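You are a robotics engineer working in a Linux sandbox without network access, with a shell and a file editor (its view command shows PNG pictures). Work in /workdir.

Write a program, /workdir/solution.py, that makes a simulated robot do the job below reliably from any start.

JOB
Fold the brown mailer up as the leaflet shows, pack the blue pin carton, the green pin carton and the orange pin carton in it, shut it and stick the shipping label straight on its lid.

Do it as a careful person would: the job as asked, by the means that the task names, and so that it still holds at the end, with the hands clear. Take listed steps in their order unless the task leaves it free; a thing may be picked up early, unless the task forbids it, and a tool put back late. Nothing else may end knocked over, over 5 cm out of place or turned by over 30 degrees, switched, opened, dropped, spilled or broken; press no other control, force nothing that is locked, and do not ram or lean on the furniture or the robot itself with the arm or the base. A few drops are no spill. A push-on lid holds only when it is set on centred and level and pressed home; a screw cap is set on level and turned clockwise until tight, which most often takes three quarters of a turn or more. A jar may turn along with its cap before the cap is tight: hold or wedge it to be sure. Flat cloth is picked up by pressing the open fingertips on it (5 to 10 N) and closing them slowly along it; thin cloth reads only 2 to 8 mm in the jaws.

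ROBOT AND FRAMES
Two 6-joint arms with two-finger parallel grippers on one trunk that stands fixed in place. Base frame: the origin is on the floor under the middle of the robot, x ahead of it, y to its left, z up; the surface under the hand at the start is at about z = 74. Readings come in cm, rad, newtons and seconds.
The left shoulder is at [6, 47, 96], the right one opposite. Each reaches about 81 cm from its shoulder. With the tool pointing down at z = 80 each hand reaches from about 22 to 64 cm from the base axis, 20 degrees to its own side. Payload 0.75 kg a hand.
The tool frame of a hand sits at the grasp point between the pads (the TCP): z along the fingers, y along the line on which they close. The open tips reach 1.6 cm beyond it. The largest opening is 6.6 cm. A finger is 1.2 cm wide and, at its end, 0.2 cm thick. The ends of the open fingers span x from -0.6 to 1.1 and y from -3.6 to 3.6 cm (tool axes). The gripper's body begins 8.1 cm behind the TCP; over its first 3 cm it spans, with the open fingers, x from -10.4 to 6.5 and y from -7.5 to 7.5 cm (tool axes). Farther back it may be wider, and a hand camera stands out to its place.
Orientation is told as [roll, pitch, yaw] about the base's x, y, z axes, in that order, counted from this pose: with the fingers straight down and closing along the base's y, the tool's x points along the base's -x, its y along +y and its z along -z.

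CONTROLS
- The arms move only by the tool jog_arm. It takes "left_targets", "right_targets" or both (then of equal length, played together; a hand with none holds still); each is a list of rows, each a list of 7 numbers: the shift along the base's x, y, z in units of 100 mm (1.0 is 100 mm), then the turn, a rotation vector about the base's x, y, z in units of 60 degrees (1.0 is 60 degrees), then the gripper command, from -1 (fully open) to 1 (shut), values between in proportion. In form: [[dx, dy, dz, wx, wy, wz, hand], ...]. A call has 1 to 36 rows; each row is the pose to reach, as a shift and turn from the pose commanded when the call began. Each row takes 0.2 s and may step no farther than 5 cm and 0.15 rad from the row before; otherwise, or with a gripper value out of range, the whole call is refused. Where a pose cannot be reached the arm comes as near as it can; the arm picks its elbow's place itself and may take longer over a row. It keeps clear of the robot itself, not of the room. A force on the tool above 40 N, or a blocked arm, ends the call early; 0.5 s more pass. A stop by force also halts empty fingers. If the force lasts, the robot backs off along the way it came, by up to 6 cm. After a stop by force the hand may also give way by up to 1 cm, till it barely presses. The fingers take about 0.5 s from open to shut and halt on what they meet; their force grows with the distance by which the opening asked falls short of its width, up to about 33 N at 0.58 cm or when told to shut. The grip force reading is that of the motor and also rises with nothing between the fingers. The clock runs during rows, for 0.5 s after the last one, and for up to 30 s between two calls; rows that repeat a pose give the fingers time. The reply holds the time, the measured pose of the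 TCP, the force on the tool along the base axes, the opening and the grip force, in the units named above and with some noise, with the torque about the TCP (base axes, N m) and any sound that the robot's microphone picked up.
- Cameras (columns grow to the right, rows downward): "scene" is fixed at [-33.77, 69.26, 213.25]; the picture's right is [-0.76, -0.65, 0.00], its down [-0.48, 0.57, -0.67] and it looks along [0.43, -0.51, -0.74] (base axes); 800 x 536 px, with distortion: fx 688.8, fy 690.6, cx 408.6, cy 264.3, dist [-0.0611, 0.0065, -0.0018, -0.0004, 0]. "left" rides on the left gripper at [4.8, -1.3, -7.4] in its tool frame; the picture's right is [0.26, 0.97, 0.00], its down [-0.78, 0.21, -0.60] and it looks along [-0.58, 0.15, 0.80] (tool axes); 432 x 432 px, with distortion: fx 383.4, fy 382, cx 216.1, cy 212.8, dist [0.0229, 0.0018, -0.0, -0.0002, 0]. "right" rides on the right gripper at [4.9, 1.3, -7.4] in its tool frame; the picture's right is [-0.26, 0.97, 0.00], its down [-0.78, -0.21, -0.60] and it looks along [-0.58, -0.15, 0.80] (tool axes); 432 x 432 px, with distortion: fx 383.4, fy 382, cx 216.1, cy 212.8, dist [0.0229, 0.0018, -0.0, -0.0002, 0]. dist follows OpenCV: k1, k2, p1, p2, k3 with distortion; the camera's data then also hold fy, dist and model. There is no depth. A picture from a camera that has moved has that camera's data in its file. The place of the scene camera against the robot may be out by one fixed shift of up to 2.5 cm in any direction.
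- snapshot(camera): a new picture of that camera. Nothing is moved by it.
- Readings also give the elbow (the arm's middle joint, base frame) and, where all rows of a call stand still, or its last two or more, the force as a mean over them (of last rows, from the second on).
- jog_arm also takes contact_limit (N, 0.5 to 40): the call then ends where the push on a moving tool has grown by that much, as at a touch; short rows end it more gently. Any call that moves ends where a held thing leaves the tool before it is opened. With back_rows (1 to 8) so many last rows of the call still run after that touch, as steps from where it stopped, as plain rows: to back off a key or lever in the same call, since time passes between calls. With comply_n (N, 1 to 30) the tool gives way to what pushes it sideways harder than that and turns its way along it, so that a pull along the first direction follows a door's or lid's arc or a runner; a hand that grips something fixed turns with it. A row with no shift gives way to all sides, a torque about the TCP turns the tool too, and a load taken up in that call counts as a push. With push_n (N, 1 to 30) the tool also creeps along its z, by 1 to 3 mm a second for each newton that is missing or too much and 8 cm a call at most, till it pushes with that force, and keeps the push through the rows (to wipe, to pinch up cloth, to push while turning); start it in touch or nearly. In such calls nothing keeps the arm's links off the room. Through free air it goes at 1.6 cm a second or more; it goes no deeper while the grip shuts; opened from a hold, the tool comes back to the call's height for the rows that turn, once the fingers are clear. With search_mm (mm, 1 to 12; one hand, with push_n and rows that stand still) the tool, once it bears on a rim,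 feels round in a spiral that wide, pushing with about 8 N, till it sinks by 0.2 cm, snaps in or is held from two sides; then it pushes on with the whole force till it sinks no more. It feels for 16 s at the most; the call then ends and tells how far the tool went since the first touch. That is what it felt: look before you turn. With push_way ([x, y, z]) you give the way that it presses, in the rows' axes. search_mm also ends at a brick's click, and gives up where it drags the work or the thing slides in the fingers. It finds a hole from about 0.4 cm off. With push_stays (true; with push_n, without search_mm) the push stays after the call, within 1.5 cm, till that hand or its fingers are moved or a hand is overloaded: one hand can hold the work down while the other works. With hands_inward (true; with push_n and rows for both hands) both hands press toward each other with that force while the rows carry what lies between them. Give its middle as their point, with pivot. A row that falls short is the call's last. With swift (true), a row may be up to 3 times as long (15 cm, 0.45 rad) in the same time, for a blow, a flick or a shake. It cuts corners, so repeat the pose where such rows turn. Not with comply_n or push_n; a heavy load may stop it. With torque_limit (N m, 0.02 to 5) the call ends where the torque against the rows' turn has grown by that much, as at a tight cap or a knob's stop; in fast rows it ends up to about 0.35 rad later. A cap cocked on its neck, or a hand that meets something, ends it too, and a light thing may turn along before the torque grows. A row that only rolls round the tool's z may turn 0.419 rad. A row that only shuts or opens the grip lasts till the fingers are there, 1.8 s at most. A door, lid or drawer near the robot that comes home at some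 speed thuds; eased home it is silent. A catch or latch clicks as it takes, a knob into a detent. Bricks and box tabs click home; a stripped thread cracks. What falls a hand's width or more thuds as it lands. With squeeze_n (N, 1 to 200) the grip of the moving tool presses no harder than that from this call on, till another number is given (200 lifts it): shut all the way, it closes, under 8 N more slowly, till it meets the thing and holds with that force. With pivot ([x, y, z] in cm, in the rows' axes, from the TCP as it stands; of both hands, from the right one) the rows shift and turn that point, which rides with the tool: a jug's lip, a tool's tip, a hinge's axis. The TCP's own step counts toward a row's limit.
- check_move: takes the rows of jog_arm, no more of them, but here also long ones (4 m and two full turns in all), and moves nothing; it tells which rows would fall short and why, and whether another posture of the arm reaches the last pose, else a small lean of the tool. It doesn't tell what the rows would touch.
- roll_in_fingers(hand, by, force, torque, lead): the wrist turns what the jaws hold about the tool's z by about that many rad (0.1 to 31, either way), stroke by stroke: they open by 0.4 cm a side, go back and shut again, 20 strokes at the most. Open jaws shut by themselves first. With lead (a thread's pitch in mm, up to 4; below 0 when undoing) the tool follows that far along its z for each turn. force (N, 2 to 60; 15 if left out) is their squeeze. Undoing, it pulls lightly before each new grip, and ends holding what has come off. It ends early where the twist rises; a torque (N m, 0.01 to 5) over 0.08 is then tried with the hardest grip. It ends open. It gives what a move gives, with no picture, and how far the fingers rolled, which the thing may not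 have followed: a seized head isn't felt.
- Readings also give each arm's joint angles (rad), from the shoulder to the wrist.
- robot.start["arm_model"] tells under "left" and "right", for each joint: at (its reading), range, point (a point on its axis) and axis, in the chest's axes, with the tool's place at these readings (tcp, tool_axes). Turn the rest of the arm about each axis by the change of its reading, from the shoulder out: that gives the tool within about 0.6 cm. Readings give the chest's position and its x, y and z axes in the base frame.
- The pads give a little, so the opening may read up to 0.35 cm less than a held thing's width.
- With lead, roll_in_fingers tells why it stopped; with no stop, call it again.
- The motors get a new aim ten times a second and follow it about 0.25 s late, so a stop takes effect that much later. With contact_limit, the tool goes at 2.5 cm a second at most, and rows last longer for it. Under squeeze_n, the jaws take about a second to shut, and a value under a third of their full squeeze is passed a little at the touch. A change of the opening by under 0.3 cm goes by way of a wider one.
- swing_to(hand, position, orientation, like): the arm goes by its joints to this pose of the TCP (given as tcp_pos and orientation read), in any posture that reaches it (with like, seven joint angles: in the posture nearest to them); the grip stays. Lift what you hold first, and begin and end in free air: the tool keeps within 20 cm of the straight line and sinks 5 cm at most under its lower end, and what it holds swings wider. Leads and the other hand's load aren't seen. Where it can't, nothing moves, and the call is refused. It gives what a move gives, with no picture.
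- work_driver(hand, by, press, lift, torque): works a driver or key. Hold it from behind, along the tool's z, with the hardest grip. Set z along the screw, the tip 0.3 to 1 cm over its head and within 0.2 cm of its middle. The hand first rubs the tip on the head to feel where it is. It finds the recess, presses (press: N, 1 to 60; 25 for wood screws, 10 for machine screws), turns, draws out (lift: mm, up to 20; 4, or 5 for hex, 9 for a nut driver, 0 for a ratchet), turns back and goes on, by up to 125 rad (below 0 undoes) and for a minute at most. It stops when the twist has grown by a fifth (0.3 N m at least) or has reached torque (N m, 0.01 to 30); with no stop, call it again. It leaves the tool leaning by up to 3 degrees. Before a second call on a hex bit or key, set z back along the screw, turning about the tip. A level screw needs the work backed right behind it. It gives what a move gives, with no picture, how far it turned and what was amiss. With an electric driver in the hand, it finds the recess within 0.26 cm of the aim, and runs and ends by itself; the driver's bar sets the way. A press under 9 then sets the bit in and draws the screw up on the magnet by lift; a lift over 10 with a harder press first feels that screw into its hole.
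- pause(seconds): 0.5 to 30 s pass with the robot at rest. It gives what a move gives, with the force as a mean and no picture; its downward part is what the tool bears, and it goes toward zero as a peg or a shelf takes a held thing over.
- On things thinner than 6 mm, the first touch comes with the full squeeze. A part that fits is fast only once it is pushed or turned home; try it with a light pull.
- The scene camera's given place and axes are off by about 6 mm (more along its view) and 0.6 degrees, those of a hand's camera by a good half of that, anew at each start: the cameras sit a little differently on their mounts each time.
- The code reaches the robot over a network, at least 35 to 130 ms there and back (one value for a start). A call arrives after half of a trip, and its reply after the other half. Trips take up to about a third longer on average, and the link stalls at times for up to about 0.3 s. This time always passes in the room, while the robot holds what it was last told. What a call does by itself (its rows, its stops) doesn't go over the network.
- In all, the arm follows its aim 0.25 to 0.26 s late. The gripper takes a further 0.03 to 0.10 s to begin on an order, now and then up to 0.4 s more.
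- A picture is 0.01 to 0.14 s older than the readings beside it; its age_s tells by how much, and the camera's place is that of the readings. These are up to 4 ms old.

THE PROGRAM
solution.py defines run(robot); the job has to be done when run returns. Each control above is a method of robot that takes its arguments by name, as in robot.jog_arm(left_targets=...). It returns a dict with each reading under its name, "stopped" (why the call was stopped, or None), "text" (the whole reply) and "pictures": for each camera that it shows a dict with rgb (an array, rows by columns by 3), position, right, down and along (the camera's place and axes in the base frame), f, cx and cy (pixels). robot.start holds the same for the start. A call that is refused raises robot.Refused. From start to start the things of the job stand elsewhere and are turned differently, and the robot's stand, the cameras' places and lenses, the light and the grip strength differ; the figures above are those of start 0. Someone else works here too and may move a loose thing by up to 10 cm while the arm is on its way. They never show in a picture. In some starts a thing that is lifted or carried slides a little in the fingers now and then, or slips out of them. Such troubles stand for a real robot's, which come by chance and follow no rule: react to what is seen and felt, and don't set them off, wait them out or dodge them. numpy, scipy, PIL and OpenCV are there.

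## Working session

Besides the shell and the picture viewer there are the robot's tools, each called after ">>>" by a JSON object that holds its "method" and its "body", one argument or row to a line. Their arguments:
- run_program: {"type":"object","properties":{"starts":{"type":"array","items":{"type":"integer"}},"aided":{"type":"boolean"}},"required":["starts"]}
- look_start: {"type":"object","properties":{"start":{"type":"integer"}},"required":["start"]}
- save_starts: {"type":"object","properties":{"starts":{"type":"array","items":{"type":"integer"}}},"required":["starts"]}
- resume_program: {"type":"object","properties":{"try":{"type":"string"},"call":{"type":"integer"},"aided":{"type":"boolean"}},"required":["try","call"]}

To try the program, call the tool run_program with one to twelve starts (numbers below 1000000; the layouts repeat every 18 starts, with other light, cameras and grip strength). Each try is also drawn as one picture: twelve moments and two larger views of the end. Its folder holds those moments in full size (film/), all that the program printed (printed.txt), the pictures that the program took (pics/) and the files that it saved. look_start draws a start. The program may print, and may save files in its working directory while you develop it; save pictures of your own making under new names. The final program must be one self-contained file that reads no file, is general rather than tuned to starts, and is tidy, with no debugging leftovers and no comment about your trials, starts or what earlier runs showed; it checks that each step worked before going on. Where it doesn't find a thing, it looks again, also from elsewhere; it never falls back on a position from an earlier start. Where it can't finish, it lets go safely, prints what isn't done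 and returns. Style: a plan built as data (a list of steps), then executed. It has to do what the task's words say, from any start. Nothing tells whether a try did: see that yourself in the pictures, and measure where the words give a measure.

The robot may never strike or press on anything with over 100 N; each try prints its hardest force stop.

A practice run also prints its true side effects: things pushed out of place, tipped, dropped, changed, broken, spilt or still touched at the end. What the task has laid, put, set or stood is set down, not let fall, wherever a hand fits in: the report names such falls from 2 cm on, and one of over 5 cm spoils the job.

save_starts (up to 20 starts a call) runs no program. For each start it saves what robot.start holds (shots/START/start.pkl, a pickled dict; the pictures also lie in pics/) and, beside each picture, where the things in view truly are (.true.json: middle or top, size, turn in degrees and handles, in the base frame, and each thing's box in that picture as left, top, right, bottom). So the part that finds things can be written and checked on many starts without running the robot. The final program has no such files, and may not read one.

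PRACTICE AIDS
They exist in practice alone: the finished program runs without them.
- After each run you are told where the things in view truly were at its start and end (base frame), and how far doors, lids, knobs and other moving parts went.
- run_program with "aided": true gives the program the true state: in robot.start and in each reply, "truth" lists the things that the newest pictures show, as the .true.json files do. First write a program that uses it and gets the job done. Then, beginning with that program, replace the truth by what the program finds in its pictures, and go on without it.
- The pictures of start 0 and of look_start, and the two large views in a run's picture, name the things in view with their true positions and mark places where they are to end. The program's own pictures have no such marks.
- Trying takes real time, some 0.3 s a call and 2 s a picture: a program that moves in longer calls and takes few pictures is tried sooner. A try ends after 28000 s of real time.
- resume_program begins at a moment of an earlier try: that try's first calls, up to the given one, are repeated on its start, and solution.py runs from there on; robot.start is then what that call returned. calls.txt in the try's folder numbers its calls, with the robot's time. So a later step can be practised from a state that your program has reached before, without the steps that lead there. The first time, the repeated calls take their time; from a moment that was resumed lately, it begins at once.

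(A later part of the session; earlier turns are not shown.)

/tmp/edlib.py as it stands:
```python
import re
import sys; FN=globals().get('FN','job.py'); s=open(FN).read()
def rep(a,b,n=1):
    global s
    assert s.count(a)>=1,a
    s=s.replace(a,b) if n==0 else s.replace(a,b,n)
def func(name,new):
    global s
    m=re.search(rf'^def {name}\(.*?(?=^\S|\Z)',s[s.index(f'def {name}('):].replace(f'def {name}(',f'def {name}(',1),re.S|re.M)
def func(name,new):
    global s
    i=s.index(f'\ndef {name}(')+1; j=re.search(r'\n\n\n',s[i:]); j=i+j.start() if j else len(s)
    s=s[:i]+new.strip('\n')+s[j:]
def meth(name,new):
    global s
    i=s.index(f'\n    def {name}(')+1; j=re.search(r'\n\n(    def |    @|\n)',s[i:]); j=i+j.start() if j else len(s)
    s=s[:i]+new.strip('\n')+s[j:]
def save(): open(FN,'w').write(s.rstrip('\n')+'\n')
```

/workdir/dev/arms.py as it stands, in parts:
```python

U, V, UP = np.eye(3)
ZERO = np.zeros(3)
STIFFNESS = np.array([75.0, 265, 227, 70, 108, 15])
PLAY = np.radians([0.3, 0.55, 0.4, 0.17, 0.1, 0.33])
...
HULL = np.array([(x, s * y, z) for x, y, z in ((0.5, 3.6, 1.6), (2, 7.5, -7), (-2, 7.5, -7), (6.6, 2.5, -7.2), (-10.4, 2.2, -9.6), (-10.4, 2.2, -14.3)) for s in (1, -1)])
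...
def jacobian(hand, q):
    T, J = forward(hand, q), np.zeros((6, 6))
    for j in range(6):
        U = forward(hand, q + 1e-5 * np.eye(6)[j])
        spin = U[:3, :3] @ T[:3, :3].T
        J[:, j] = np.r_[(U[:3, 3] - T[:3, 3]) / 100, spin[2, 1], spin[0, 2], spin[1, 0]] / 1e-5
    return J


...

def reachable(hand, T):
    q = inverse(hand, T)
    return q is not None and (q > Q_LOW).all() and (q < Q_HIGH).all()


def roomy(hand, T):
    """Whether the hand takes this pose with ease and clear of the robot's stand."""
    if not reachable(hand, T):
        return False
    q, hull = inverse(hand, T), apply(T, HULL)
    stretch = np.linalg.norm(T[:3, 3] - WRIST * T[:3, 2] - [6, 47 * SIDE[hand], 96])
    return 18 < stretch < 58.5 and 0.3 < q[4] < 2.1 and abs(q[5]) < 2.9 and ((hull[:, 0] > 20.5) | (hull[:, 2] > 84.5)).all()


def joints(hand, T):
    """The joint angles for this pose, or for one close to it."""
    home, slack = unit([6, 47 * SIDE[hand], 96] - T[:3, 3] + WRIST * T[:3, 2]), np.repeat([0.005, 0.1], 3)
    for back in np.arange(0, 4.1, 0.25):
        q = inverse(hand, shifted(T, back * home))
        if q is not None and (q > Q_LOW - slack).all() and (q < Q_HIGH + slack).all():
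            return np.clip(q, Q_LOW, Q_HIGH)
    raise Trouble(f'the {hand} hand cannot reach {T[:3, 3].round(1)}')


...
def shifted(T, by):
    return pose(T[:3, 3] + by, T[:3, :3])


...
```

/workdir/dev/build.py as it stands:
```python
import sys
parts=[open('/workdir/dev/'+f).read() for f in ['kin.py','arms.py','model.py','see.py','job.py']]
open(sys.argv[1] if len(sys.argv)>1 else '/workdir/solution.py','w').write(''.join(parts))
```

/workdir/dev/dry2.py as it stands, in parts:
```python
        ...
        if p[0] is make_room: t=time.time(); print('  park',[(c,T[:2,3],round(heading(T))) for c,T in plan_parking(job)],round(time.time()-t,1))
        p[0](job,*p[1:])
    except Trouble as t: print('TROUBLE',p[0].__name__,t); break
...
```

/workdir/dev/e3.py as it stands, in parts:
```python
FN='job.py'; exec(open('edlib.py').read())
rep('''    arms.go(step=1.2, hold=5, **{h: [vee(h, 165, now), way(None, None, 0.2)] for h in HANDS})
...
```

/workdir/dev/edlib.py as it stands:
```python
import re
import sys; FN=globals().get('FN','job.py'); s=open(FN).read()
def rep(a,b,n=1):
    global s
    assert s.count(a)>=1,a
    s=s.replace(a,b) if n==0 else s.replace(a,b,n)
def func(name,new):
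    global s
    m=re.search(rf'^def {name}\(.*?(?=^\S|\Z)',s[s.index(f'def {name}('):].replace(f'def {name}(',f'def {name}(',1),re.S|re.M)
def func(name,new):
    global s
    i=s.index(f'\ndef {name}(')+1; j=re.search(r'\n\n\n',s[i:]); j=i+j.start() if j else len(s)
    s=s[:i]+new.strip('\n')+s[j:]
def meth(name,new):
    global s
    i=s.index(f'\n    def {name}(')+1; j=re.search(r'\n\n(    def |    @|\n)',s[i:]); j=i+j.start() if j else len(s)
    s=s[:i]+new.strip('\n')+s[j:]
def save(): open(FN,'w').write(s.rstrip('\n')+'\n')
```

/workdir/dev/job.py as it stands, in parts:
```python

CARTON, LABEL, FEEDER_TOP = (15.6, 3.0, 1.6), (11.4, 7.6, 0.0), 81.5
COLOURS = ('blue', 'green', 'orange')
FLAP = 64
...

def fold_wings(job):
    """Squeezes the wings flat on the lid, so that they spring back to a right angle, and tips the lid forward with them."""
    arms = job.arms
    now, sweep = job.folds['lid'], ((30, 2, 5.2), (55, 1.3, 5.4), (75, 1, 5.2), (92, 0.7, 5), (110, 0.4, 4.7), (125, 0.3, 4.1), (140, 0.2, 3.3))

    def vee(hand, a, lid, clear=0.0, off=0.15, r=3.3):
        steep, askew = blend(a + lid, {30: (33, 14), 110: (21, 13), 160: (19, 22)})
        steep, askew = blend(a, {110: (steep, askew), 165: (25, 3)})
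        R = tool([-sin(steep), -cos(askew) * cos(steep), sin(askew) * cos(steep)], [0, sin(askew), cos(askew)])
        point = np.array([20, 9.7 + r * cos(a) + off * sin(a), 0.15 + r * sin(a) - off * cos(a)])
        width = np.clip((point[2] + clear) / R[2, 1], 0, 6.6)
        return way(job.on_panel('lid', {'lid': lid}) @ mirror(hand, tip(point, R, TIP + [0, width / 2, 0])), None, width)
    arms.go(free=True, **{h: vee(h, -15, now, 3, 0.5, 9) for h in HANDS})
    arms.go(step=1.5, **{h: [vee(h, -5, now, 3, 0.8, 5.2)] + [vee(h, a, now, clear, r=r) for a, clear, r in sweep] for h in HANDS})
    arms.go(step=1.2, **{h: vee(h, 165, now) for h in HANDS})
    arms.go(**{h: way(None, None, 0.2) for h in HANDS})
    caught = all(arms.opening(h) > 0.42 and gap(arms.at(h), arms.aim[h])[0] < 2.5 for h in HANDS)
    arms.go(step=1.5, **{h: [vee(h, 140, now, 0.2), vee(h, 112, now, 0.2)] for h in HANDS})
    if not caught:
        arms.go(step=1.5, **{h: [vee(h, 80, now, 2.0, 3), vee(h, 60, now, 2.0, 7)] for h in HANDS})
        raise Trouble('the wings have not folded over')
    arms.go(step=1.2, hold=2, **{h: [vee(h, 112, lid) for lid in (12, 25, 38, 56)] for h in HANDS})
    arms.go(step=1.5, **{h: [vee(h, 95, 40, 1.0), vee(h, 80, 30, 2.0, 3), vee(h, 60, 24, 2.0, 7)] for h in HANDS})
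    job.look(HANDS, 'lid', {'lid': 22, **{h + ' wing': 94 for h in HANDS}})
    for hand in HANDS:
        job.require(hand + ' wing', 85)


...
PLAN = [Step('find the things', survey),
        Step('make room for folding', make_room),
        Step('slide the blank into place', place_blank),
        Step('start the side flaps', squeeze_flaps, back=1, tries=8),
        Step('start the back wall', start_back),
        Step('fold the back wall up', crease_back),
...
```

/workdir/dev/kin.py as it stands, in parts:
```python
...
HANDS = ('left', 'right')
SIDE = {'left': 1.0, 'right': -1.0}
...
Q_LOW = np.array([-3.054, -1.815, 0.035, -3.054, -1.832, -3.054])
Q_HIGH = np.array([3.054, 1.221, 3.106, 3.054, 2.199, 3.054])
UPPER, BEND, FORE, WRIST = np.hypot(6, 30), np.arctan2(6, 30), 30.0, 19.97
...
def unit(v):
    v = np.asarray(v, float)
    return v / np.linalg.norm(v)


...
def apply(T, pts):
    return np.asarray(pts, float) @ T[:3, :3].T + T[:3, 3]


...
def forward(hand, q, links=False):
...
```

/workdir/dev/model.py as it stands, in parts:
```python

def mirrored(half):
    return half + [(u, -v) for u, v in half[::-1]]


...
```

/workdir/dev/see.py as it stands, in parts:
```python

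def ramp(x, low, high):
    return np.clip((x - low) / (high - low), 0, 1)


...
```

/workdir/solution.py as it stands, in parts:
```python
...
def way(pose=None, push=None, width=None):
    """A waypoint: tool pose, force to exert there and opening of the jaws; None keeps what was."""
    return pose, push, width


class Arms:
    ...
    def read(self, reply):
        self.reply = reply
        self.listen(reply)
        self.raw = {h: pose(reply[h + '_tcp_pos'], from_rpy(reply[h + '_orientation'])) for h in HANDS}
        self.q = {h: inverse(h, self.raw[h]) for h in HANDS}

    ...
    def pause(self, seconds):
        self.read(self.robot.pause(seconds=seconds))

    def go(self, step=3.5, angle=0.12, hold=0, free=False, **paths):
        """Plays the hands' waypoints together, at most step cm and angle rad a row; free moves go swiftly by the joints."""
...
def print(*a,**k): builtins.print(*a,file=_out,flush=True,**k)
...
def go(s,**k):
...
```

>>> {"method": "resume_program", "body": {
  "try": "095_start42",
  "call": 298,
  "aided": true
}}

```text
start 42: the program ran to its end; ended at 527 s after 10 calls; force stops 0; side effects: none; picture: runs/096_start42/film.png
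truly, at the start (base frame, cm): brown mailer middle [34.8, -8.6, 74.1], turned -70.0 degrees; blue pin carton middle [42.3, 25.1, 74.8], turned -2.0 degrees; brown mailer inside top [35.2, -8.4, 74.3], turned -70.0 degrees; green pin carton middle [42.3, 31.6, 74.8], turned 8.0 degrees; orange pin carton middle [46.3, 43.7, 74.8], turned -103.0 degrees; brown mailer front wall middle [26.1, -11.7, 74.1], turned to -0.0 degrees (shut 90.0, open 0.0); brown mailer back wall middle [43.6, -5.5, 74.1], turned to -0.0 degrees (shut 90.0, open 0.0); brown mailer right outer wall middle [39.7, -22.2, 74.1], turned to -0.0 degrees (shut 90.0, open 0.0); brown mailer right front ear middle [30.6, -23.9, 74.1], turned to -0.0 degrees (shut 90.0, open 0.0); brown mailer right back ear middle [47.8, -17.8, 74.1], turned to 0.0 degrees (shut 90.0, open 0.0); brown mailer right wall top middle [41.0, -26.0, 74.1], turned to 0.0 degrees (shut 90.0, open 0.0); brown mailer left outer wall middle [30.0, 5.1, 74.1], turned to -0.0 degrees (shut 90.0, open 0.0); brown mailer left front ear middle [21.8, 0.6, 74.1], turned to -0.0 degrees (shut 90.0, open 0.0); brown mailer left back ear middle [39.1, 6.8, 74.1], turned to 0.0 degrees (shut 90.0, open 0.0); brown mailer lid middle [52.2, -2.4, 74.1], turned to -0.0 degrees (shut 90.0, open 0.0); brown mailer right inner wall middle [42.4, -29.7, 74.1], turned to 0.0 degrees (shut 90.0, open 0.0)
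truly, at the end (base frame, cm): brown mailer middle [39.0, 2.2, 74.1], turned -90.0 degrees; blue pin carton middle [38.1, 2.5, 78.3], turned -90.0 degrees; green pin carton middle [37.9, 2.1, 75.1], turned -91.0 degrees; orange pin carton middle [38.0, 2.9, 76.7], turned -89.0 degrees; shipping label middle [49.2, -41.2, 81.5], turned -60.0 degrees; brown mailer right lid wing middle [39.8, -7.4, 85.3], turned to 91.8 degrees (shut 90.0, open 0.0); brown mailer left lid wing middle [39.9, 11.8, 85.3], turned to 91.0 degrees (shut 90.0, open 0.0); brown mailer right wall top middle [38.9, -8.3, 81.5], turned to 81.7 degrees (shut 90.0, open 0.0); brown mailer left wall top middle [39.0, 12.7, 81.5], turned to 81.7 degrees (shut 90.0, open 0.0); brown mailer right front ear middle [35.4, -8.3, 77.9], turned to 89.5 degrees (shut 90.0, open 0.0); brown mailer left front ear middle [35.6, 12.7, 77.9], turned to 89.5 degrees (shut 90.0, open 0.0); brown mailer right outer wall middle [38.9, -8.7, 77.8], turned to 89.7 degrees (shut 90.0, open 0.0); brown mailer right inner wall middle [38.9, -7.9, 78.0], turned to 97.7 degrees (shut 90.0, open 0.0); brown mailer left outer wall middle [39.0, 13.1, 77.8], turned to 89.7 degrees (shut 90.0, open 0.0); brown mailer left inner wall middle [39.0, 12.3, 78.0], turned to 97.7 degrees (shut 90.0, open 0.0); brown mailer tuck flap middle [36.8, 2.2, 92.1], turned to 55.0 degrees (shut 90.0, open 0.0)
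truly, parts that move: brown mailer front wall turns from 90 (shut) to 0 (open) degrees: -0 at the start, -0.1 to 102.8 on the way, 84.3 at the end; brown mailer back wall turns from 90 (shut) to 0 (open) degrees: -0 at the start, -0 to 157.4 on the way, 90.5 at the end; brown mailer right outer wall turns from 90 (shut) to 0 (open) degrees: -0 at the start, -1.4 to 90.4 on the way, 89.7 at the end; brown mailer right front ear turns from 90 (shut) to 0 (open) degrees: -0 at the start, -0 to 157.3 on the way, 89.5 at the end; brown mailer right back ear turns from 90 (shut) to 0 (open) degrees: 0 at the start, -59.3 to 160.3 on the way, 89.5 at the end; brown mailer right wall top turns from 90 (shut) to 0 (open) degrees: 0 at the start, -3.5 to 93.3 on the way, 81.7 at the end; brown mailer left outer wall turns from 90 (shut) to 0 (open) degrees: -0 at the start, -0.5 to 90.4 on the way, 89.7 at the end; brown mailer left front ear turns from 90 (shut) to 0 (open) degrees: -0 at the start, -0 to 154.7 on the way, 89.5 at the end
```

>>> {"method": "resume_program", "body": {
  "try": "095_start43",
  "call": 302,
  "aided": true
}}

```text
start 43: the program ran to its end; ended at 538 s after 10 calls; force stops 0; side effects: none; picture: runs/097_start43/film.png
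truly, at the start (base frame, cm): brown mailer middle [34.5, -1.0, 74.1], turned -88.0 degrees; blue pin carton middle [51.0, 28.6, 74.8], turned -180.0 degrees; brown mailer inside top [34.9, -1.0, 74.3], turned -88.0 degrees; green pin carton middle [52.8, 21.8, 74.8], turned -9.0 degrees; orange pin carton middle [55.3, 35.8, 74.8], turned -17.0 degrees; shipping label middle [43.1, -52.7, 81.5], turned -108.0 degrees; brown mailer left inner wall middle [33.7, 21.4, 74.1], turned to 0.0 degrees (shut 90.0, open 0.0); brown mailer left wall top middle [33.8, 17.4, 74.1], turned to 0.0 degrees (shut 90.0, open 0.0); brown mailer left outer wall middle [34.0, 13.5, 74.1], turned to -0.0 degrees (shut 90.0, open 0.0); brown mailer left back ear middle [43.2, 12.3, 74.1], turned to 0.0 degrees (shut 90.0, open 0.0); brown mailer right outer wall middle [35.1, -15.5, 74.1], turned to -0.0 degrees (shut 90.0, open 0.0); brown mailer right front ear middle [25.8, -14.4, 74.1], turned to -0.0 degrees (shut 90.0, open 0.0); brown mailer left front ear middle [24.9, 11.6, 74.1], turned to -0.0 degrees (shut 90.0, open 0.0); brown mailer front wall middle [25.2, -1.4, 74.1], turned to -0.0 degrees (shut 90.0, open 0.0); brown mailer right back ear middle [44.2, -13.7, 74.1], turned to 0.0 degrees (shut 90.0, open 0.0); brown mailer right wall top middle [35.2, -19.5, 74.1], turned to 0.0 degrees (shut 90.0, open 0.0)
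truly, at the end (base frame, cm): brown mailer middle [38.5, 1.9, 74.1], turned -91.0 degrees; blue pin carton middle [37.3, 2.0, 75.1], turned 91.0 degrees; green pin carton middle [37.5, 1.6, 78.3], turned -91.0 degrees; orange pin carton middle [37.6, 1.7, 76.7], turned -91.0 degrees; shipping label middle [43.1, -52.7, 81.5], turned -108.0 degrees; brown mailer left lid wing middle [39.8, 11.5, 85.6], turned to 91.7 degrees (shut 90.0, open 0.0); brown mailer right lid wing middle [39.3, -7.8, 85.6], turned to 91.9 degrees (shut 90.0, open 0.0); brown mailer left wall top middle [38.7, 12.4, 81.5], turned to 79.8 degrees (shut 90.0, open 0.0); brown mailer right wall top middle [38.3, -8.7, 81.5], turned to 80.3 degrees (shut 90.0, open 0.0); brown mailer left front ear middle [35.3, 12.4, 77.9], turned to 89.5 degrees (shut 90.0, open 0.0); brown mailer right front ear middle [34.8, -8.6, 77.9], turned to 89.5 degrees (shut 90.0, open 0.0); brown mailer left outer wall middle [38.7, 12.7, 77.8], turned to 89.7 degrees (shut 90.0, open 0.0); brown mailer right outer wall middle [38.3, -9.0, 77.8], turned to 89.7 degrees (shut 90.0, open 0.0); brown mailer left inner wall middle [38.7, 12.0, 78.0], turned to 99.6 degrees (shut 90.0, open 0.0); brown mailer right inner wall middle [38.3, -8.3, 78.0], turned to 99.0 degrees (shut 90.0, open 0.0); brown mailer tuck flap middle [36.9, 1.9, 92.5], turned to 55.7 degrees (shut 90.0, open 0.0)
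truly, parts that move: brown mailer left inner wall turns from 90 (shut) to 0 (open) degrees: 0 at the start, 0 to 135.8 on the way, 99.6 at the end; brown mailer left wall top turns from 90 (shut) to 0 (open) degrees: 0 at the start, -3.6 to 90 on the way, 79.8 at the end; brown mailer left outer wall turns from 90 (shut) to 0 (open) degrees: -0 at the start, -0.4 to 90.4 on the way, 89.7 at the end; brown mailer left back ear turns from 90 (shut) to 0 (open) degrees: 0 at the start, -61.6 to 165.2 on the way, 89.5 at the end; brown mailer right outer wall turns from 90 (shut) to 0 (open) degrees: -0 at the start, -2.1 to 90.4 on the way, 89.7 at the end; brown mailer right front ear turns from 90 (shut) to 0 (open) degrees: -0 at the start, -0 to 156.9 on the way, 89.5 at the end; brown mailer left front ear turns from 90 (shut) to 0 (open) degrees: -0 at the start, -0 to 154.9 on the way, 89.5 at the end; brown mailer front wall turns from 90 (shut) to 0 (open) degrees: -0 at the start, -0.8 to 102.5 on the way, 84.9 at the end
```

```bash
cd /workdir/dev; for d in $(ls -d ../runs/* | tail -2); do echo "## $d"; cat $d/out.txt | cut -c1-290 | sed -E 's/ (L|R)(o|t|i|fe|be)[=~]-?[0-9]+//g; s/front[=~][0-9]+//; s/fold_wings//'; tail -11 $d/calls.txt | tr '\n' ' '; done
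```

```text
## ../runs/096_start42
==  call 298 t 507.7
 .[299] :777 l: e[-0.1 -0.   0.1] F[-5.  0.  0.] w0.41 r: e[ 0.  -0.1 -0. ] F[-5. -0.  0.] w0.37 | [39.2  2.3] y-1 t0  back~90 tuck~56 Lw=32 Rw=33
 .[300] :778 l: e[ 0.2  0.3 -0.2] F[4. 0. 0.] w2.65 r: e[ 0.2 -0.5 -0.5] F[ 3. -1. -2.] w2.64 | [39.1  2.3] y0 t0  back~90 lid=-2 tuck=56 Lw=134 Rw=136
 .[301] :779 l: e[ 0.3  0.4 -0.2] F[ 4.  0. -2.] w1.0 r: e[ 0.4 -0.5 -0.5] F[ 5. -0. -2.] w0.95 | [39.1  2.3] y0 t0  back~90 tuck=55 Lw=166 Rw=168
 .[302] :780 l: e[ 0.1  0.3 -0.2] F[-1.  4. -1.] w0.58 r: e[ 0.2 -0.4 -0.4] F[ 2. -1. -0.] w0.61 | [39.1  2.2] y0 t0  back~90 lid=2 tuck=55 Lw=172 Rw=172
 .[303] :782 l: e[-0.1 -0.1  0. ] F[-4.  2.  1.] w3.64 r: e[ 0.  -0.1 -0.2] F[-5. -1.  2.] w3.54 | [39.1  2.2] y0 t0  back~90 tuck=55 Lw=112 Rw=117
 .[304] :786 l: e[0.4 0.1 0.2] F[ 4.  0. -0.] w3.43 r: e[ 0.6 -0.4  0.1] F[ 4.  0. -0.] w3.55 | [39.   2.2] y0 t0  back~90 tuck~55 Lw=110 Rw=115
 .[305] :787 l: e[-0.1 -0.  -0.2] F[-1. -0. -2.] w1.51 r: e[-0.  -0.1 -0.4] F[-1.  1. -3.] w1.53 | [39.   2.2] y0 t0  back~90 tuck~55 Lw=91 Rw=92
LOOK 0 [308] lr ok=True flaw=0.043 m=390 sh=0.91 e[ 0.01 -0.3 ] y-0.7-8-7-11-9
== shut_lid call 308 t 526.9
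298 507.7 s jog_arm 299 511.6 s jog_arm 300 515.0 s jog_arm 301 516.0 s jog_arm 302 517.2 s jog_arm 303 518.4 s jog_arm 304 521.3 s jog_arm 305 523.9 s jog_arm 306 526.9 s jog_arm 307 527.0 s snapshot 308 527.1 s snapshot ## ../runs/097_start43
==  call 302 t 517.2
 .[303] :777 l: e[-0.1 -0.2  0.1] F[-5.  1.  1.] w0.43 r: e[ 0.3 -0.3  0.1] F[-4. -2.  2.] w0.36 | [38.7  1.9] y-2 t0  back~88 tuck~57 Lw=32 Rw=34
 .[304] :778 l: e[ 0.2  0.3 -0.2] F[ 5.  1. -3.] w2.62 r: e[ 0.3 -0.3 -0.3] F[ 4.  0. -2.] w2.66 | [38.6  1.8] y-2 t0  back~88 lid=-2 tuck=56 Lw=136 Rw=135
 .[305] :779 l: e[ 0.1  0.  -0.2] F[ 4. -0. -1.] w1.2 r: e[ 0.3 -0.2 -0.3] F[ 3.  1. -0.] w1.22 | [38.6  1.8] y-2 t0  back~88 tuck=56 Lw=164 Rw=163
 .[306] :780 l: e[ 0.  -0.  -0.2] F[-3.  2. -0.] w0.65 r: e[ 0.2 -0.1 -0.3] F[ 1.  1. -0.] w0.61 | [38.6  1.8] y-2 t0  back~88 lid=2 tuck=56 Lw=172 Rw=172
 .[307] :782 l: e[-0.2 -0.2  0.1] F[-2.  1.  1.] w3.52 r: e[ 0.4 -0.2 -0. ] F[-4. -0.  2.] w3.52 | [38.6  1.8] y-1 t0  back~88 tuck=56 Lw=117 Rw=111
 .[308] :786 l: e[ 0.2 -0.1  0.2] F[ 4. -1.  0.] w3.55 r: e[ 0.7 -0.4  0.1] F[ 3.  2. -1.] w3.45 | [38.6  1.8] y-1 t0  back~88 tuck~56 Lw=115 Rw=110
 .[309] :787 l: e[-0.2 -0.2 -0.3] F[-1.  0. -2.] w1.5 r: e[ 0.3 -0.3 -0.1] F[-0.  0. -3.] w1.51 | [38.5  1.9] y-1 t0  back~88 tuck~56 Lw=92 Rw=92
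LOOK 0 [312] lr ok=True flaw=0.037 m=484 sh=0.90 e[0.37 0.05] y-0.1-10-11-8
== shut_lid call 312 t 537.4
302 517.2 s jog_arm 303 521.0 s jog_arm 304 524.3 s jog_arm 305 525.8 s jog_arm 306 526.6 s jog_arm 307 528.3 s jog_arm 308 531.6 s jog_arm 309 534.2 s jog_arm 310 537.4 s jog_arm 311 537.5 s snapshot 312 537.6 s snapshot 
```

```bash
cd /workdir/dev; cat > e4.py <<'EOF'
FN='job.py'; exec(open('edlib.py').read())
rep('''    arms.go(**{h: way(None, None, 0.2) for h in HANDS})
''','''    arms.go(**{h: way(None, None, 0.2) for h in HANDS})
    arms.pause(1)
''')
save()
EOF
python3 e4.py; python3 build.py; cat kin.py; sed -n 393,633p job.py; python3 - <<'EOF'
import ast,re
s=open('/workdir/solution.py').read(); t=ast.parse(s)
names=[n.name for n in ast.walk(t) if isinstance(n,(ast.FunctionDef,ast.ClassDef))]+[x.id for n in t.body if isinstance(n,ast.Assign) for tg in n.targets for x in ast.walk(tg) if isinstance(x,ast.Name)]
print('unused',[n for n in names if len(re.findall(r'\b'+n+r'\b',s))<2], len(s.splitlines()), max(map(len,s.splitlines())))
EOF
```

```text
import itertools
import re
from collections import Counter, namedtuple
from functools import cached_property

import numpy as np
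import cv2
from scipy.spatial.transform import Rotation as Rot

HANDS = ('left', 'right')
SIDE = {'left': 1.0, 'right': -1.0}
OTHER = {'left': 'right', 'right': 'left'}
TABLE = 74.0
DOWN = np.diag([-1.0, 1.0, -1.0])
LINK_TO_TOOL = np.array([[0.0, 0, 1], [0, 1, 0], [-1, 0, 0]])
Q_LOW = np.array([-3.054, -1.815, 0.035, -3.054, -1.832, -3.054])
Q_HIGH = np.array([3.054, 1.221, 3.106, 3.054, 2.199, 3.054])
UPPER, BEND, FORE, WRIST = np.hypot(6, 30), np.arctan2(6, 30), 30.0, 19.97


def cos(degrees):
    return np.cos(np.radians(degrees))


def sin(degrees):
    return np.sin(np.radians(degrees))


def rx(a):
    c, s = np.cos(a), np.sin(a)
    return np.array([[1, 0, 0], [0, c, -s], [0, s, c]])


def ry(a):
    c, s = np.cos(a), np.sin(a)
    return np.array([[c, 0, s], [0, 1, 0], [-s, 0, c]])


def rz(a):
    c, s = np.cos(a), np.sin(a)
    return np.array([[c, -s, 0], [s, c, 0], [0, 0, 1]])


def turn(w):
    return cv2.Rodrigues(np.asarray(w, float))[0]


def rotvec(R):
    return Rot.from_matrix(R).as_rotvec()


def unit(v):
    v = np.asarray(v, float)
    return v / np.linalg.norm(v)


def pose(p, R=np.eye(3)):
    T = np.eye(4)
    T[:3, :3], T[:3, 3] = R, p
    return T


def inv(T):
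    return pose(-T[:3, :3].T @ T[:3, 3], T[:3, :3].T)


def apply(T, pts):
    return np.asarray(pts, float) @ T[:3, :3].T + T[:3, 3]


def level(x, y, z, yaw=0.0):
    return pose([x, y, z], rz(np.radians(yaw)))


def heading(T):
    return np.degrees(np.arctan2(T[1, 0], T[0, 0]))


def mirror(hand, T):
    """A pose laid out for the left hand, as it is for this hand."""
    M = np.diag([1, SIDE[hand], 1, 1])
    return M @ T @ M


def from_rpy(o):
    return rz(o[2]) @ ry(o[1]) @ rx(o[0]) @ DOWN


def forward(hand, q, links=False):
    s = -SIDE[hand]
    shoulder = np.array([6.0, -47.0 * s, 96.0])
    A = rz(s * q[0])
    elbow = shoulder + A @ ry(q[1] + BEND) @ [0, 0, UPPER]
    B = A @ ry(q[1] + q[2] - np.pi / 2)
    wrist = elbow + B[:, 0] * FORE
    R = B @ rx(s * q[3]) @ ry(q[4]) @ rx(s * q[5]) @ LINK_TO_TOOL
    T = pose(wrist + R[:, 2] * WRIST, R)
    return (T, shoulder, elbow, wrist) if links else T


def inverse(hand, T):
    s = -SIDE[hand]
    d = T[:3, 3] - T[:3, 2] * WRIST - [6.0, -47.0 * s, 96.0]
    az, r, n = np.arctan2(d[1], d[0]), np.hypot(d[0], d[1]), np.linalg.norm(d)
    c = (UPPER ** 2 + n * n - FORE ** 2) / (2 * UPPER * n)
    if abs(c) > 1:
        return None
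    up = np.arctan2(r, d[2]) - np.arccos(c)
    fore = np.arctan2(UPPER * np.cos(up) - d[2], r - UPPER * np.sin(up))
    W = (rz(az) @ ry(fore)).T @ T[:3, :3] @ LINK_TO_TOOL.T
    return np.array([s * az, up - BEND, fore + np.pi / 2 - up + BEND,
                     s * np.arctan2(W[1, 0], -W[2, 0]), np.arccos(np.clip(W[0, 0], -1, 1)),
                     s * np.arctan2(W[0, 1], W[0, 2])])
def start_back(job, angle=60):
    """Rocks the blank over the back wall's crease, so that the table bends it; the right hand keeps hold."""
    arms = job.arms
    if job.holder:
        drop_flap(job, job.holder)
        job.look(HANDS, 'flaps')
    pinch_flaps(job, HANDS, 3.7, -3)
    grips = {h: inv(job.tray) @ arms.aim[h] for h in HANDS}

    def at(hand, a):
        return way(tilted(job.tray, a) @ grips[hand], job.toward([2, 0, -7] if a > 0 else [0, 0, -2]))
    arms.go(step=2, angle=0.1, hold=6, **{h: [at(h, a) for a in np.linspace(0, angle, 6)] for h in HANDS})
    arms.go(step=2, angle=0.13, **{h: [at(h, a) for a in np.linspace(angle, 0, 5)[1:]] for h in HANDS})
    drop_flap(job, 'left')
    job.holder = 'right'
    bear_down(job, 'right', 22)
    job.look(['left'], 'flaps', {'back': 21, 'left inner': 32})
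    job.require('back', 16 - 2 * job.attempt)


def behind_back(job, hand, a, r=20.0, v=7.0, off=0.7):
    """The shut fingertips behind the back wall or the lid, r from the wall's crease, when that is bent so far."""
    s = SIDE[hand]
    high = blend(a, {30: (95, 63, -90), 60: (100, 75, -90), 90: (88, 73, -90), 120: (70, 68, -80)})
    R = slant(*blend(r, {5.8: (60, 30, -30), 13: (52, 42, -45), 20: high}), s)
    return job.aimed([5.65 + r * cos(a) + off * sin(a), s * v, 0.15 + r * sin(a) - off * cos(a)], R)


def crease_back(job):
    """Lifts the back wall by the lid and presses it far over, so that it springs back to upright."""
    arms = job.arms
    start = min(job.folds['back'] - 2, 70)
    under = min(5.5, (22.6 * sin(start) - 2.0) / cos(start))
    arms.go(free=True, left=way(shifted(behind_back(job, 'left', start, 22.6, 15.5, under), 6 * UP), ZERO, 0.0))
    arms.go(left=[behind_back(job, 'left', start, 22.6, v, under) for v in (12, 7.3)])
    arms.go(step=3, left=[behind_back(job, 'left', a, 22.6, 7.3) for a in np.linspace(start, 118, 9)])
    arms.go(step=2.5, left=[behind_back(job, 'left', 120, 13, 5), behind_back(job, 'left', 125, 5.8, 2, 0.5)])
    arms.go(step=1, hold=1, left=[way(behind_back(job, 'left', a, 5.8, 2, 0.4), job.toward(push)) for a, push in ((140, [-5, 0, -8]), (150, [-4, 0, -16]))])
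    for _ in range(3):
        lack = 30 - np.linalg.norm(arms.force('left'))
        if lack > 3:
            arms.go(left=way(None, arms.push['left'] + 0.7 * min(lack, 14) * job.toward([-0.2, 0, -1])))
    arms.pause(4)
    arms.go(step=2.5, left=[way(behind_back(job, 'left', 125, 5.8, 2), ZERO), behind_back(job, 'left', 112, 13, 5), behind_back(job, 'left', 100),
                            behind_back(job, 'left', 75), behind_back(job, 'left', 75, v=22)])
    job.look(['left'], 'tray', {'back': 85, **{h + ' back ear': -5 for h in HANDS}})
    job.require('back', 81 - 3 * job.attempt)


def wall_grip(tray, hand, a, r=5.0, lean=10.0, v=8.0):
    """The jaws round the front wall, which is bent up so far."""
    s = SIDE[hand]
    normal = np.array([sin(a), 0, cos(a)])
    R = turn(normal * np.radians(-s * lean)) @ tool([cos(a), 0, -sin(a)], s * normal)
    return tray @ pose([-5.65 - r * cos(a), s * v, 0.15 + r * sin(a)], R)


def catch_front(job, tilt=47):
    """The right hand tips the mailer up, the left one takes the front wall and lets the mailer down by it."""
    arms = job.arms
    if job.holder is None:
        job.look(HANDS)
        pinch_flaps(job, ['right'], 3.7, -3)
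    flat, goal = job.tray, level(43.5, job.lane, TABLE)
    grip, raised = inv(flat) @ arms.aim['right'], tilted(flat, tilt)
    rocking = [shifted(tilted(flat, a) @ grip, 0.4 * UP) for a in np.linspace(0, tilt, 5)]
    arms.go(free=True, left=way(wall_grip(tilted(flat, tilt + 12), 'left', 0, 13), None, 6.6), right=way(None, ZERO))
    arms.go(step=2, angle=0.1, right=rocking)
    arms.go(step=2, hold=2, left=[wall_grip(raised, 'left', 0, 10), wall_grip(raised, 'left', 0), way(None, None, 2.0), way(None, None, 0.0)])
    if not job.has_card('left'):
        arms.go(left=[way(None, None, 4.0), wall_grip(tilted(flat, tilt + 12), 'left', 0, 13)])
        arms.go(right=rocking[::-1])
        drop_flap(job, 'right')
        raise Trouble('the left hand has missed the front wall')
    drop_flap(job, 'right')
    job.holder = 'left'
    path = [wall_grip(tilted(between(flat, goal, t), tilt * k), 'left', a) for t, k, a in ((0.4, 0.75, 20), (0.8, 0.4, 45), (1, 0.1, 75))]
    arms.go(step=2, left=path, right=[way(), way(), shifted(arms.aim['right'], [0, -3, 6])])
    job.tray = goal


def take_front(job):
    """Bends the front wall up against the table; the left hand keeps hold of it."""
    arms = job.arms
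    if job.holder != 'left':
        catch_front(job)
    arms.go(step=1, hold=8, left=[way(wall_grip(job.tray, 'left', 90), -5 * UP), wall_grip(job.tray, 'left', 104)])
    arms.go(step=1, left=wall_grip(job.tray, 'left', 90))
    bear_down(job, 'left', 14)
    job.look(['right'], 'tray', {'front': 87, 'back': job.folds['back'] - 12, 'right inner': 32})
    job.require('front', 70)


def upright(job, gain, limit):
    """The turn about its foot, in the mailer's frame, that sets the front wall upright."""
    foot, R = np.array([-5.65, 0, 0.15]), ry(np.radians(np.clip(gain * (86 - job.folds['front']), -limit, limit)))
    return pose(foot - R @ foot, R)


def shift_tray(job, x, y, force):
    """The hand that holds the front wall slides the mailer there, and bears down on it with this force."""
    arms, hand = job.arms, job.holder
    if not job.has_card(hand):
        release_wall(job)
        take_wall(job, hand)
    goal = level(x, job.lane if y is None else y, TABLE)
    arms.go(step=1.5, **{hand: [way(arms.at(hand), -3 * UP), goal @ upright(job, 1, 6) @ inv(job.tray) @ arms.at(hand)]})
    job.require_card(hand)
    job.tray = goal
    if force:
        bear_down(job, hand, force)
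        job.look([OTHER[hand]])


def release_wall(job):
    arms, hand = job.arms, job.holder
    arms.go(**{hand: [way(None, ZERO), way(None, None, 3.0), way(), arms.aim[hand] @ pose([0, 0, -7])]})
    arms.go(free=True, **{hand: aside(hand)})
    job.holder = None


def take_wall(job, hand):
    arms = job.arms
    job.look([hand])
    grip = wall_grip(job.tray, hand, job.folds['front'] + 2, 5.0, 14, 6.0)
    arms.go(free=True, **{hand: [way(shifted(grip, job.toward([-2, SIDE[hand] * 4, 7])), ZERO, 3.5), shifted(grip, 5.5 * UP)]})
    arms.go(step=2, hold=2, **{hand: [grip, way(None, None, 0.0)]})
    job.require_card(hand)
    job.holder = hand
    job.look([OTHER[hand]])


# For each bend of an ear: the tool's azimuth, lean and roll, and the fingertip's height and distance from the crease.
EAR_WAYS = {
    'back': {-30: (77, 52, 104, 2.8, 4.4), 10: (86, 50, 106, 3.0, 4.4), 35: (94, 47, 109, 3.1, 4.4), 55: (101, 44, 112, 3.1, 4.3), 75: (103, 38, 123, 3.3, 4.3),
             95: (107, 41, 138, 3.3, 4.3), 115: (107, 51, 198, 3.4, 4.3), 135: (110, 53, 208, 3.2, 4.3), 155: (111, 55, 215, 2.9, 4.2)},
    'front': {-28: (105, 50, 135, 3.6, 4.3), 90: (96, 48, 135, 3.6, 4.3), 155: (80, 54, 135, 3.6, 4.3)}}


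def fold_ear(job, hand, wall):
    """Sweeps the ear far in with the shut fingers, so that it springs back to a right angle."""
    arms, s, name = job.arms, SIDE[hand], f'{hand} {wall} ear'

    def finger(a, up=0.0):
        *lean, h, r = blend(a, EAR_WAYS[wall])
        point = [(5.65 + h) * (1 if wall == 'back' else -1), s * (10.49 + r * cos(a) + 0.6 * sin(a)), 0.15 + r * sin(a) - 0.6 * cos(a)]
        return job.aimed(apply(panel_frames(job.folds)[wall], point) + [0, s * 0.015 * max(-a, 0), up], slant(*lean, s))
    start = finger(-50 if wall == 'back' else -28)
    outside = shifted(start, job.toward([0, s * 2, 4]))
    arms.go(free=True, **{hand: [way(shifted(outside, job.toward([0, s * 2, 6])), ZERO, 0.0), outside]})
    arms.go(step=2, **{hand: start})
    arms.go(step=1.3, hold=6, **{hand: [finger(a) for a in (-25, -5, 15, 35, 55, 75, 95, 115, 135, 155, 168)]})
    arms.go(step=1.5, **{hand: [finger(135), finger(115), finger(95), finger(72, 0.5)]})
    arms.go(**{hand: shifted(arms.aim[hand], job.toward([-1, s * 6, 7]))})
    job.look([hand], 'tray', {name: 86})
    job.require(name, 65)


def raise_side(job, hand):
    """Lifts the side wall to upright by its flap, which starts its crease, and lets it sink back half way."""
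    arms, s = job.arms, SIDE[hand]

    def grip(outer, flap, r, lean=12, width=0.0):
        along, normal = -np.array([0, s * cos(flap), sin(flap)]), np.array([0, sin(flap), -s * cos(flap)])
        hinge = np.array([-3.5, s * (10.82 + 7.31 * cos(outer)), 0.15 + 7.31 * sin(outer)])
        R = turn(normal * np.radians(-lean)) @ tool(along, normal)
        return way(job.aimed(hinge - r * along, R, TIP + [0, s * max(width - 0.3, 0) / 2, 0]), None, width)
    arms.clicks = 0
    pinch_flaps(job, [hand], -3.0, 0)
    arms.go(step=1.5, hold=2, **{hand: [grip(25, 64, 3.8, 3), grip(55, 70, 3.9, 5), grip(88, 82, 3.9)]})
    arms.go(step=2, **{hand: [grip(56, 76, 3.9), grip(50, 74, 3.9, 12, 3.0), grip(48, 72, 9.5, 12, 4.0)]})
    job.folds.update({hand + ' outer': 39, hand + ' inner': 24})


def square_walls(job, hand):
    """Nudges the back wall and turns the front wall upright, so that the side wall can close over their ears."""
    arms, holder, reach = job.arms, job.holder, 87
    arms.go(free=True, **{hand: shifted(arms.aim[hand], job.toward([-2, SIDE[hand] * 5, 5]))})
    job.look([hand], 'walls', {hand + part: job.folds[hand + part] for part in (' outer', ' top', ' inner')})
    job.require(hand + ' outer', 25)
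    for _ in range(3):
        if 82.5 < job.folds['back'] < 90.7:
            break
        start, end, off = (58, 70, 0.7) if job.folds['back'] < 86 else (102, 97, -0.7)
        arms.go(free=True, **{hand: way(behind_back(job, hand, start, v=24), ZERO, 0.0)})
        arms.go(**{hand: [behind_back(job, hand, a, off=off) for a in (start, end, reach, reach, reach, end)] + [behind_back(job, hand, end, v=24)]})
        job.look([hand], 'walls', {'back': 86})
        reach += np.clip(86.5 - job.folds['back'], -5, 5)
    if abs(job.folds['front'] - 85.5) > 2:
        arms.go(hold=1, **{holder: job.tray @ upright(job, 0.75, 7) @ inv(job.tray) @ arms.aim[holder]})
        job.look([hand], 'walls')


# For each bend of the side flap: the tool's lean outward and backward, and the outer fingertip's depth and place along the wall.
CALIPER = {65: (50, 10, 2.3, -2.0), 80: (40, 11, 2.3, -2.0), 95: (26, 15, 2.3, -1.8), 110: (20, 17, 2.5, -1.5),
           130: (15, 22, 3.1, -1.0), 160: (8, 26, 3.1, -0.4), 180: (0, 28, 3.1, 0)}


def caliper(job, hand, bend, width=None, out=0.0, up=0.0, steeper=0.0):
    """The jaws astride the side wall's top, one tip on the outer wall and one on the flap, which is bent in so far."""
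    s = SIDE[hand]
    lean, back, depth, u = blend(bend, CALIPER)
    R = rx(-s * np.radians(lean - steeper)) @ ry(-np.radians(back)) @ DOWN
    if width is None:
        width = min((depth * sin(bend) + 0.33 + np.interp(bend, (65, 180), (0, 0.6))) / -cos(bend + lean), 6.6)
    return way(job.aimed([u, s * (11.0 + out), 7.5 - depth + up], R, TIP + [0, s * width / 2, 0]), None, width)


def astride(job, hand, lean, slack=0.0, down=0.0, reach=1.3, up=0.0):
    """The inner pad across the side wall's top edge and the outer fingertip against the wall."""
    s = SIDE[hand]
    R = rx(-s * np.radians(lean)) @ ry(-np.radians(np.interp(lean, (0, 55), (26, 8)))) @ DOWN
    apart = (0.95 + reach * sin(abs(lean))) / cos(lean)
    T = job.aimed([-0.5, s * 10.0, 7.7 + up], R, TIP - [0, s * (apart + max(slack, 0)) / 2, reach])
    return way(T, job.toward([0, -s * down * lean / 160, -down]), max(apart + slack, 0.0))


def roll_side(job, hand):
    """Rolls the side wall over the ears and squeezes its flap down inside."""
    arms = job.arms
    approach = ((1, 13.5, 6.5, 10), (1, 12, 1, 10), (2, 9.7, -0.5, 4), (4.5, 8, 0.3), (6.6, 6.2, 0), (6.6, 3.3, 0))
    if flap_angle(job, hand) > 60:
        approach = ((6.6, 10, 6.5, 10), (6.6, 8, 0, 4), (6.6, 4, -0.7))
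    arms.go(free=True, **{hand: caliper(job, hand, 65, *approach[0])})
    arms.go(step=2, **{hand: [caliper(job, hand, 65, *k) for k in approach[1:]]})
    for stage in ((65,), (80, 95), (110, 130), (145, 160)):
        arms.go(step=1.2, **{hand: [caliper(job, hand, bend) for bend in stage]})
        if gap(arms.at(hand), arms.aim[hand])[0] > 3.6:
            raise Trouble(f'the {hand} flap does not give')
    arms.options = {'squeeze_n': 24}
    arms.go(step=1, hold=3, **{hand: [astride(job, hand, 10, 0.6, reach=2.6), astride(job, hand, 10, -2, 4, 2.6)]})
    arms.go(step=0.3, angle=0.05, hold=2, **{hand: [astride(job, hand, 8, -2, 26, 2.8), astride(job, hand, 0, -2, 30, 3.6)]})
    thickness = arms.opening(hand)
    arms.options = {'squeeze_n': 200}
    arms.go(**{hand: [astride(job, hand, 0, -2, 0, 3.6), astride(job, hand, 0, 1.5, 0, 3.6)]})
    if thickness > 0.6:
        job.folds.update({hand + ' outer': 51, hand + ' top': 32, hand + ' inner': 75})
    if not 0.6 < thickness < 1.6:
        raise Trouble(f'the {hand} wall has not closed')


unused [] 1712 170
```

```bash
cd /workdir/dev; cp kin.py kin_v6.py; cat > e5.py <<'EOF'
FN='kin.py'; exec(open('edlib.py').read())
rep('''import itertools
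''','''"""Folds a mailer box, packs three cartons in it, shuts it and labels it.

Lengths are in cm, forces in N and poses 4 x 4 matrices in the base frame; creases and leans are in degrees.
The mailer's own frame has u toward the lid, v to the left and z up. The job itself is PLAN, at the end of the file.
"""
import itertools
''')
rep('''import numpy as np
import cv2
''','''import cv2
import numpy as np
''')
rep('''def cos(degrees):''','''# ---- Geometry and kinematics ----

def cos(degrees):''')
rep('''def forward(hand, q, links=False):
    s = -SIDE[hand]
    shoulder = np.array([6.0, -47.0 * s, 96.0])
''','''def forward(hand, q, links=False):
    s, shoulder = -SIDE[hand], SHOULDER[hand]
''')
rep('''def inverse(hand, T):
    s = -SIDE[hand]
    d = T[:3, 3] - T[:3, 2] * WRIST - [6.0, -47.0 * s, 96.0]
''','''def to_wrist(hand, T):
    """The way from the shoulder to the wrist."""
    return T[:3, 3] - T[:3, 2] * WRIST - SHOULDER[hand]


def inverse(hand, T):
    """The joint angles for this pose; where it is too far away, those of the arm stretched toward it."""
    s, d = -SIDE[hand], to_wrist(hand, T)
''')
rep('''    c = (UPPER ** 2 + n * n - FORE ** 2) / (2 * UPPER * n)
    if abs(c) > 1:
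        return None
    up = np.arctan2(r, d[2]) - np.arccos(c)
''','''    up = np.arctan2(r, d[2]) - np.arccos(min((UPPER ** 2 + n * n - FORE ** 2) / (2 * UPPER * n), 1))
''')
rep('''TABLE = 74.0
''','''SHOULDER = {hand: np.array([6.0, 47.0 * s, 96.0]) for hand, s in SIDE.items()}
TABLE = 74.0
''')
save()
FN='arms.py'; exec(open('edlib.py').read())
rep('''
U, V, UP = np.eye(3)
''','''
# ---- Driving the arms ----

U, V, UP = np.eye(3)
''')
rep('''        U = forward(hand, q + 1e-5 * np.eye(6)[j])
        spin = U[:3, :3] @ T[:3, :3].T
        J[:, j] = np.r_[(U[:3, 3] - T[:3, 3]) / 100,''','''        moved = forward(hand, q + 1e-5 * np.eye(6)[j])
        spin = moved[:3, :3] @ T[:3, :3].T
        J[:, j] = np.r_[(moved[:3, 3] - T[:3, 3]) / 100,''')
rep('''def reachable(hand, T):
    q = inverse(hand, T)
    return q is not None and (q > Q_LOW).all() and (q < Q_HIGH).all()
''','''def reachable(hand, T, slack=0.0):
    q = inverse(hand, T)
    return np.linalg.norm(to_wrist(hand, T)) < UPPER + FORE and (q > Q_LOW - slack).all() and (q < Q_HIGH + slack).all()
''')
rep('''    q, hull = inverse(hand, T), apply(T, HULL)
    stretch = np.linalg.norm(T[:3, 3] - WRIST * T[:3, 2] - [6, 47 * SIDE[hand], 96])
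''','''    q, hull, stretch = inverse(hand, T), apply(T, HULL), np.linalg.norm(to_wrist(hand, T))
''')
rep('''    home, slack = unit([6, 47 * SIDE[hand], 96] - T[:3, 3] + WRIST * T[:3, 2]), np.repeat([0.005, 0.1], 3)
    for back in np.arange(0, 4.1, 0.25):
        q = inverse(hand, shifted(T, back * home))
        if q is not None and (q > Q_LOW - slack).all() and (q < Q_HIGH + slack).all():
            return np.clip(q, Q_LOW, Q_HIGH)
''','''    for back in np.arange(0, 4.1, 0.25):
        nearer = shifted(T, -back * unit(to_wrist(hand, T)))
        if reachable(hand, nearer, np.repeat([0.005, 0.1], 3)):
            return np.clip(inverse(hand, nearer), Q_LOW, Q_HIGH)
''')
save()
FN='model.py'; exec(open('edlib.py').read())
rep('''def mirrored(half):''','''# ---- The mailer's blank ----

def mirrored(half):''')
save()
FN='see.py'; exec(open('edlib.py').read())
rep('''def ramp(x, low, high):''','''# ---- Seeing ----

def ramp(x, low, high):''')
save()
FN='job.py'; exec(open('edlib.py').read())
rep('''
CARTON, LABEL, FEEDER_TOP =''','''
# ---- What is known of the things, and moves that several steps share ----

CARTON, LABEL, FEEDER_TOP =''')
save()
EOF
python3 e5.py; python3 build.py; grep -n -B3 "^# ----" ../solution.py | grep -v "^--" | cut -c1-90 | head -60; sed -i "s/^    p\[0\](job,\*p\[1:\])/    p[0](job,*p[1:])/" dry2.py; grep -n "find_carton\|label_on_lid\|take_label\|lay_label\|None" dry2.py | cut -c1-200
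```

```text
24-UPPER, BEND, FORE, WRIST = np.hypot(6, 30), np.arctan2(6, 30), 30.0, 19.97
25-
26-
27:# ---- Geometry and kinematics ----
122-                     s * np.arctan2(W[0, 1], W[0, 2])])
123-
124-
125:# ---- Driving the arms ----
345-            self.go(**{h: self.aim[h] for h in off})
346-
347-
348:# ---- The mailer's blank ----
384-    return frames
385-
386-
387:# ---- Seeing ----
725-    return None
726-
727-
728:# ---- What is known of the things, and moves that several steps share ----
863-        arms.go(**{hand: way(None, -np.clip(2 * force - arms.force(hand)[2], 5, 33) * 
864-
865-
866:# ---- Finding things and making room ----
1014-    raise Trouble('the cartons are still in the way')
1015-
1016-
1017:# ---- Folding the tray ----
1410-    job.look([hand])
1411-
1412-
1413:# ---- Packing ----
1448-    job.packed.append(colour)
1449-
1450-
1451:# ---- Shutting ----
1547-    job.require('lid', 85)
1548-
1549-
1550:# ---- Labelling ----
1630-        raise Trouble('the label is askew')
1631-
1632-
1633:# ---- The plan ----
24:    F=panel_frames(job.folds) if job.tray is not None and (k.get('free') or names[0] in('pack_carton','lay_label','stick_label')) else {}
40:            if names[-1] not in('take_label',): L=apply(inv(LAB),P); rep(h[0]+' feeder',np.linalg.norm(np.maximum(np.abs(L-[2.6,0,-3.75])-[6,5.9,3.75],0),axis=1)-0.5,i)
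53:    if q is None: raise Trouble(f'{h} {T[:3,3]} unreachable')
64:Job.snapshot=lambda s,h:None
```

```bash
cd /workdir; python3 dev/build.py; python3 -c "import ast,sys;ast.parse(open('solution.py').read());import solution;print(len(open('solution.py').read().splitlines()))"; ls | tail -20
```

```text
1727
dev
mont.py
pics
runs
shots
solution.py
start0
```

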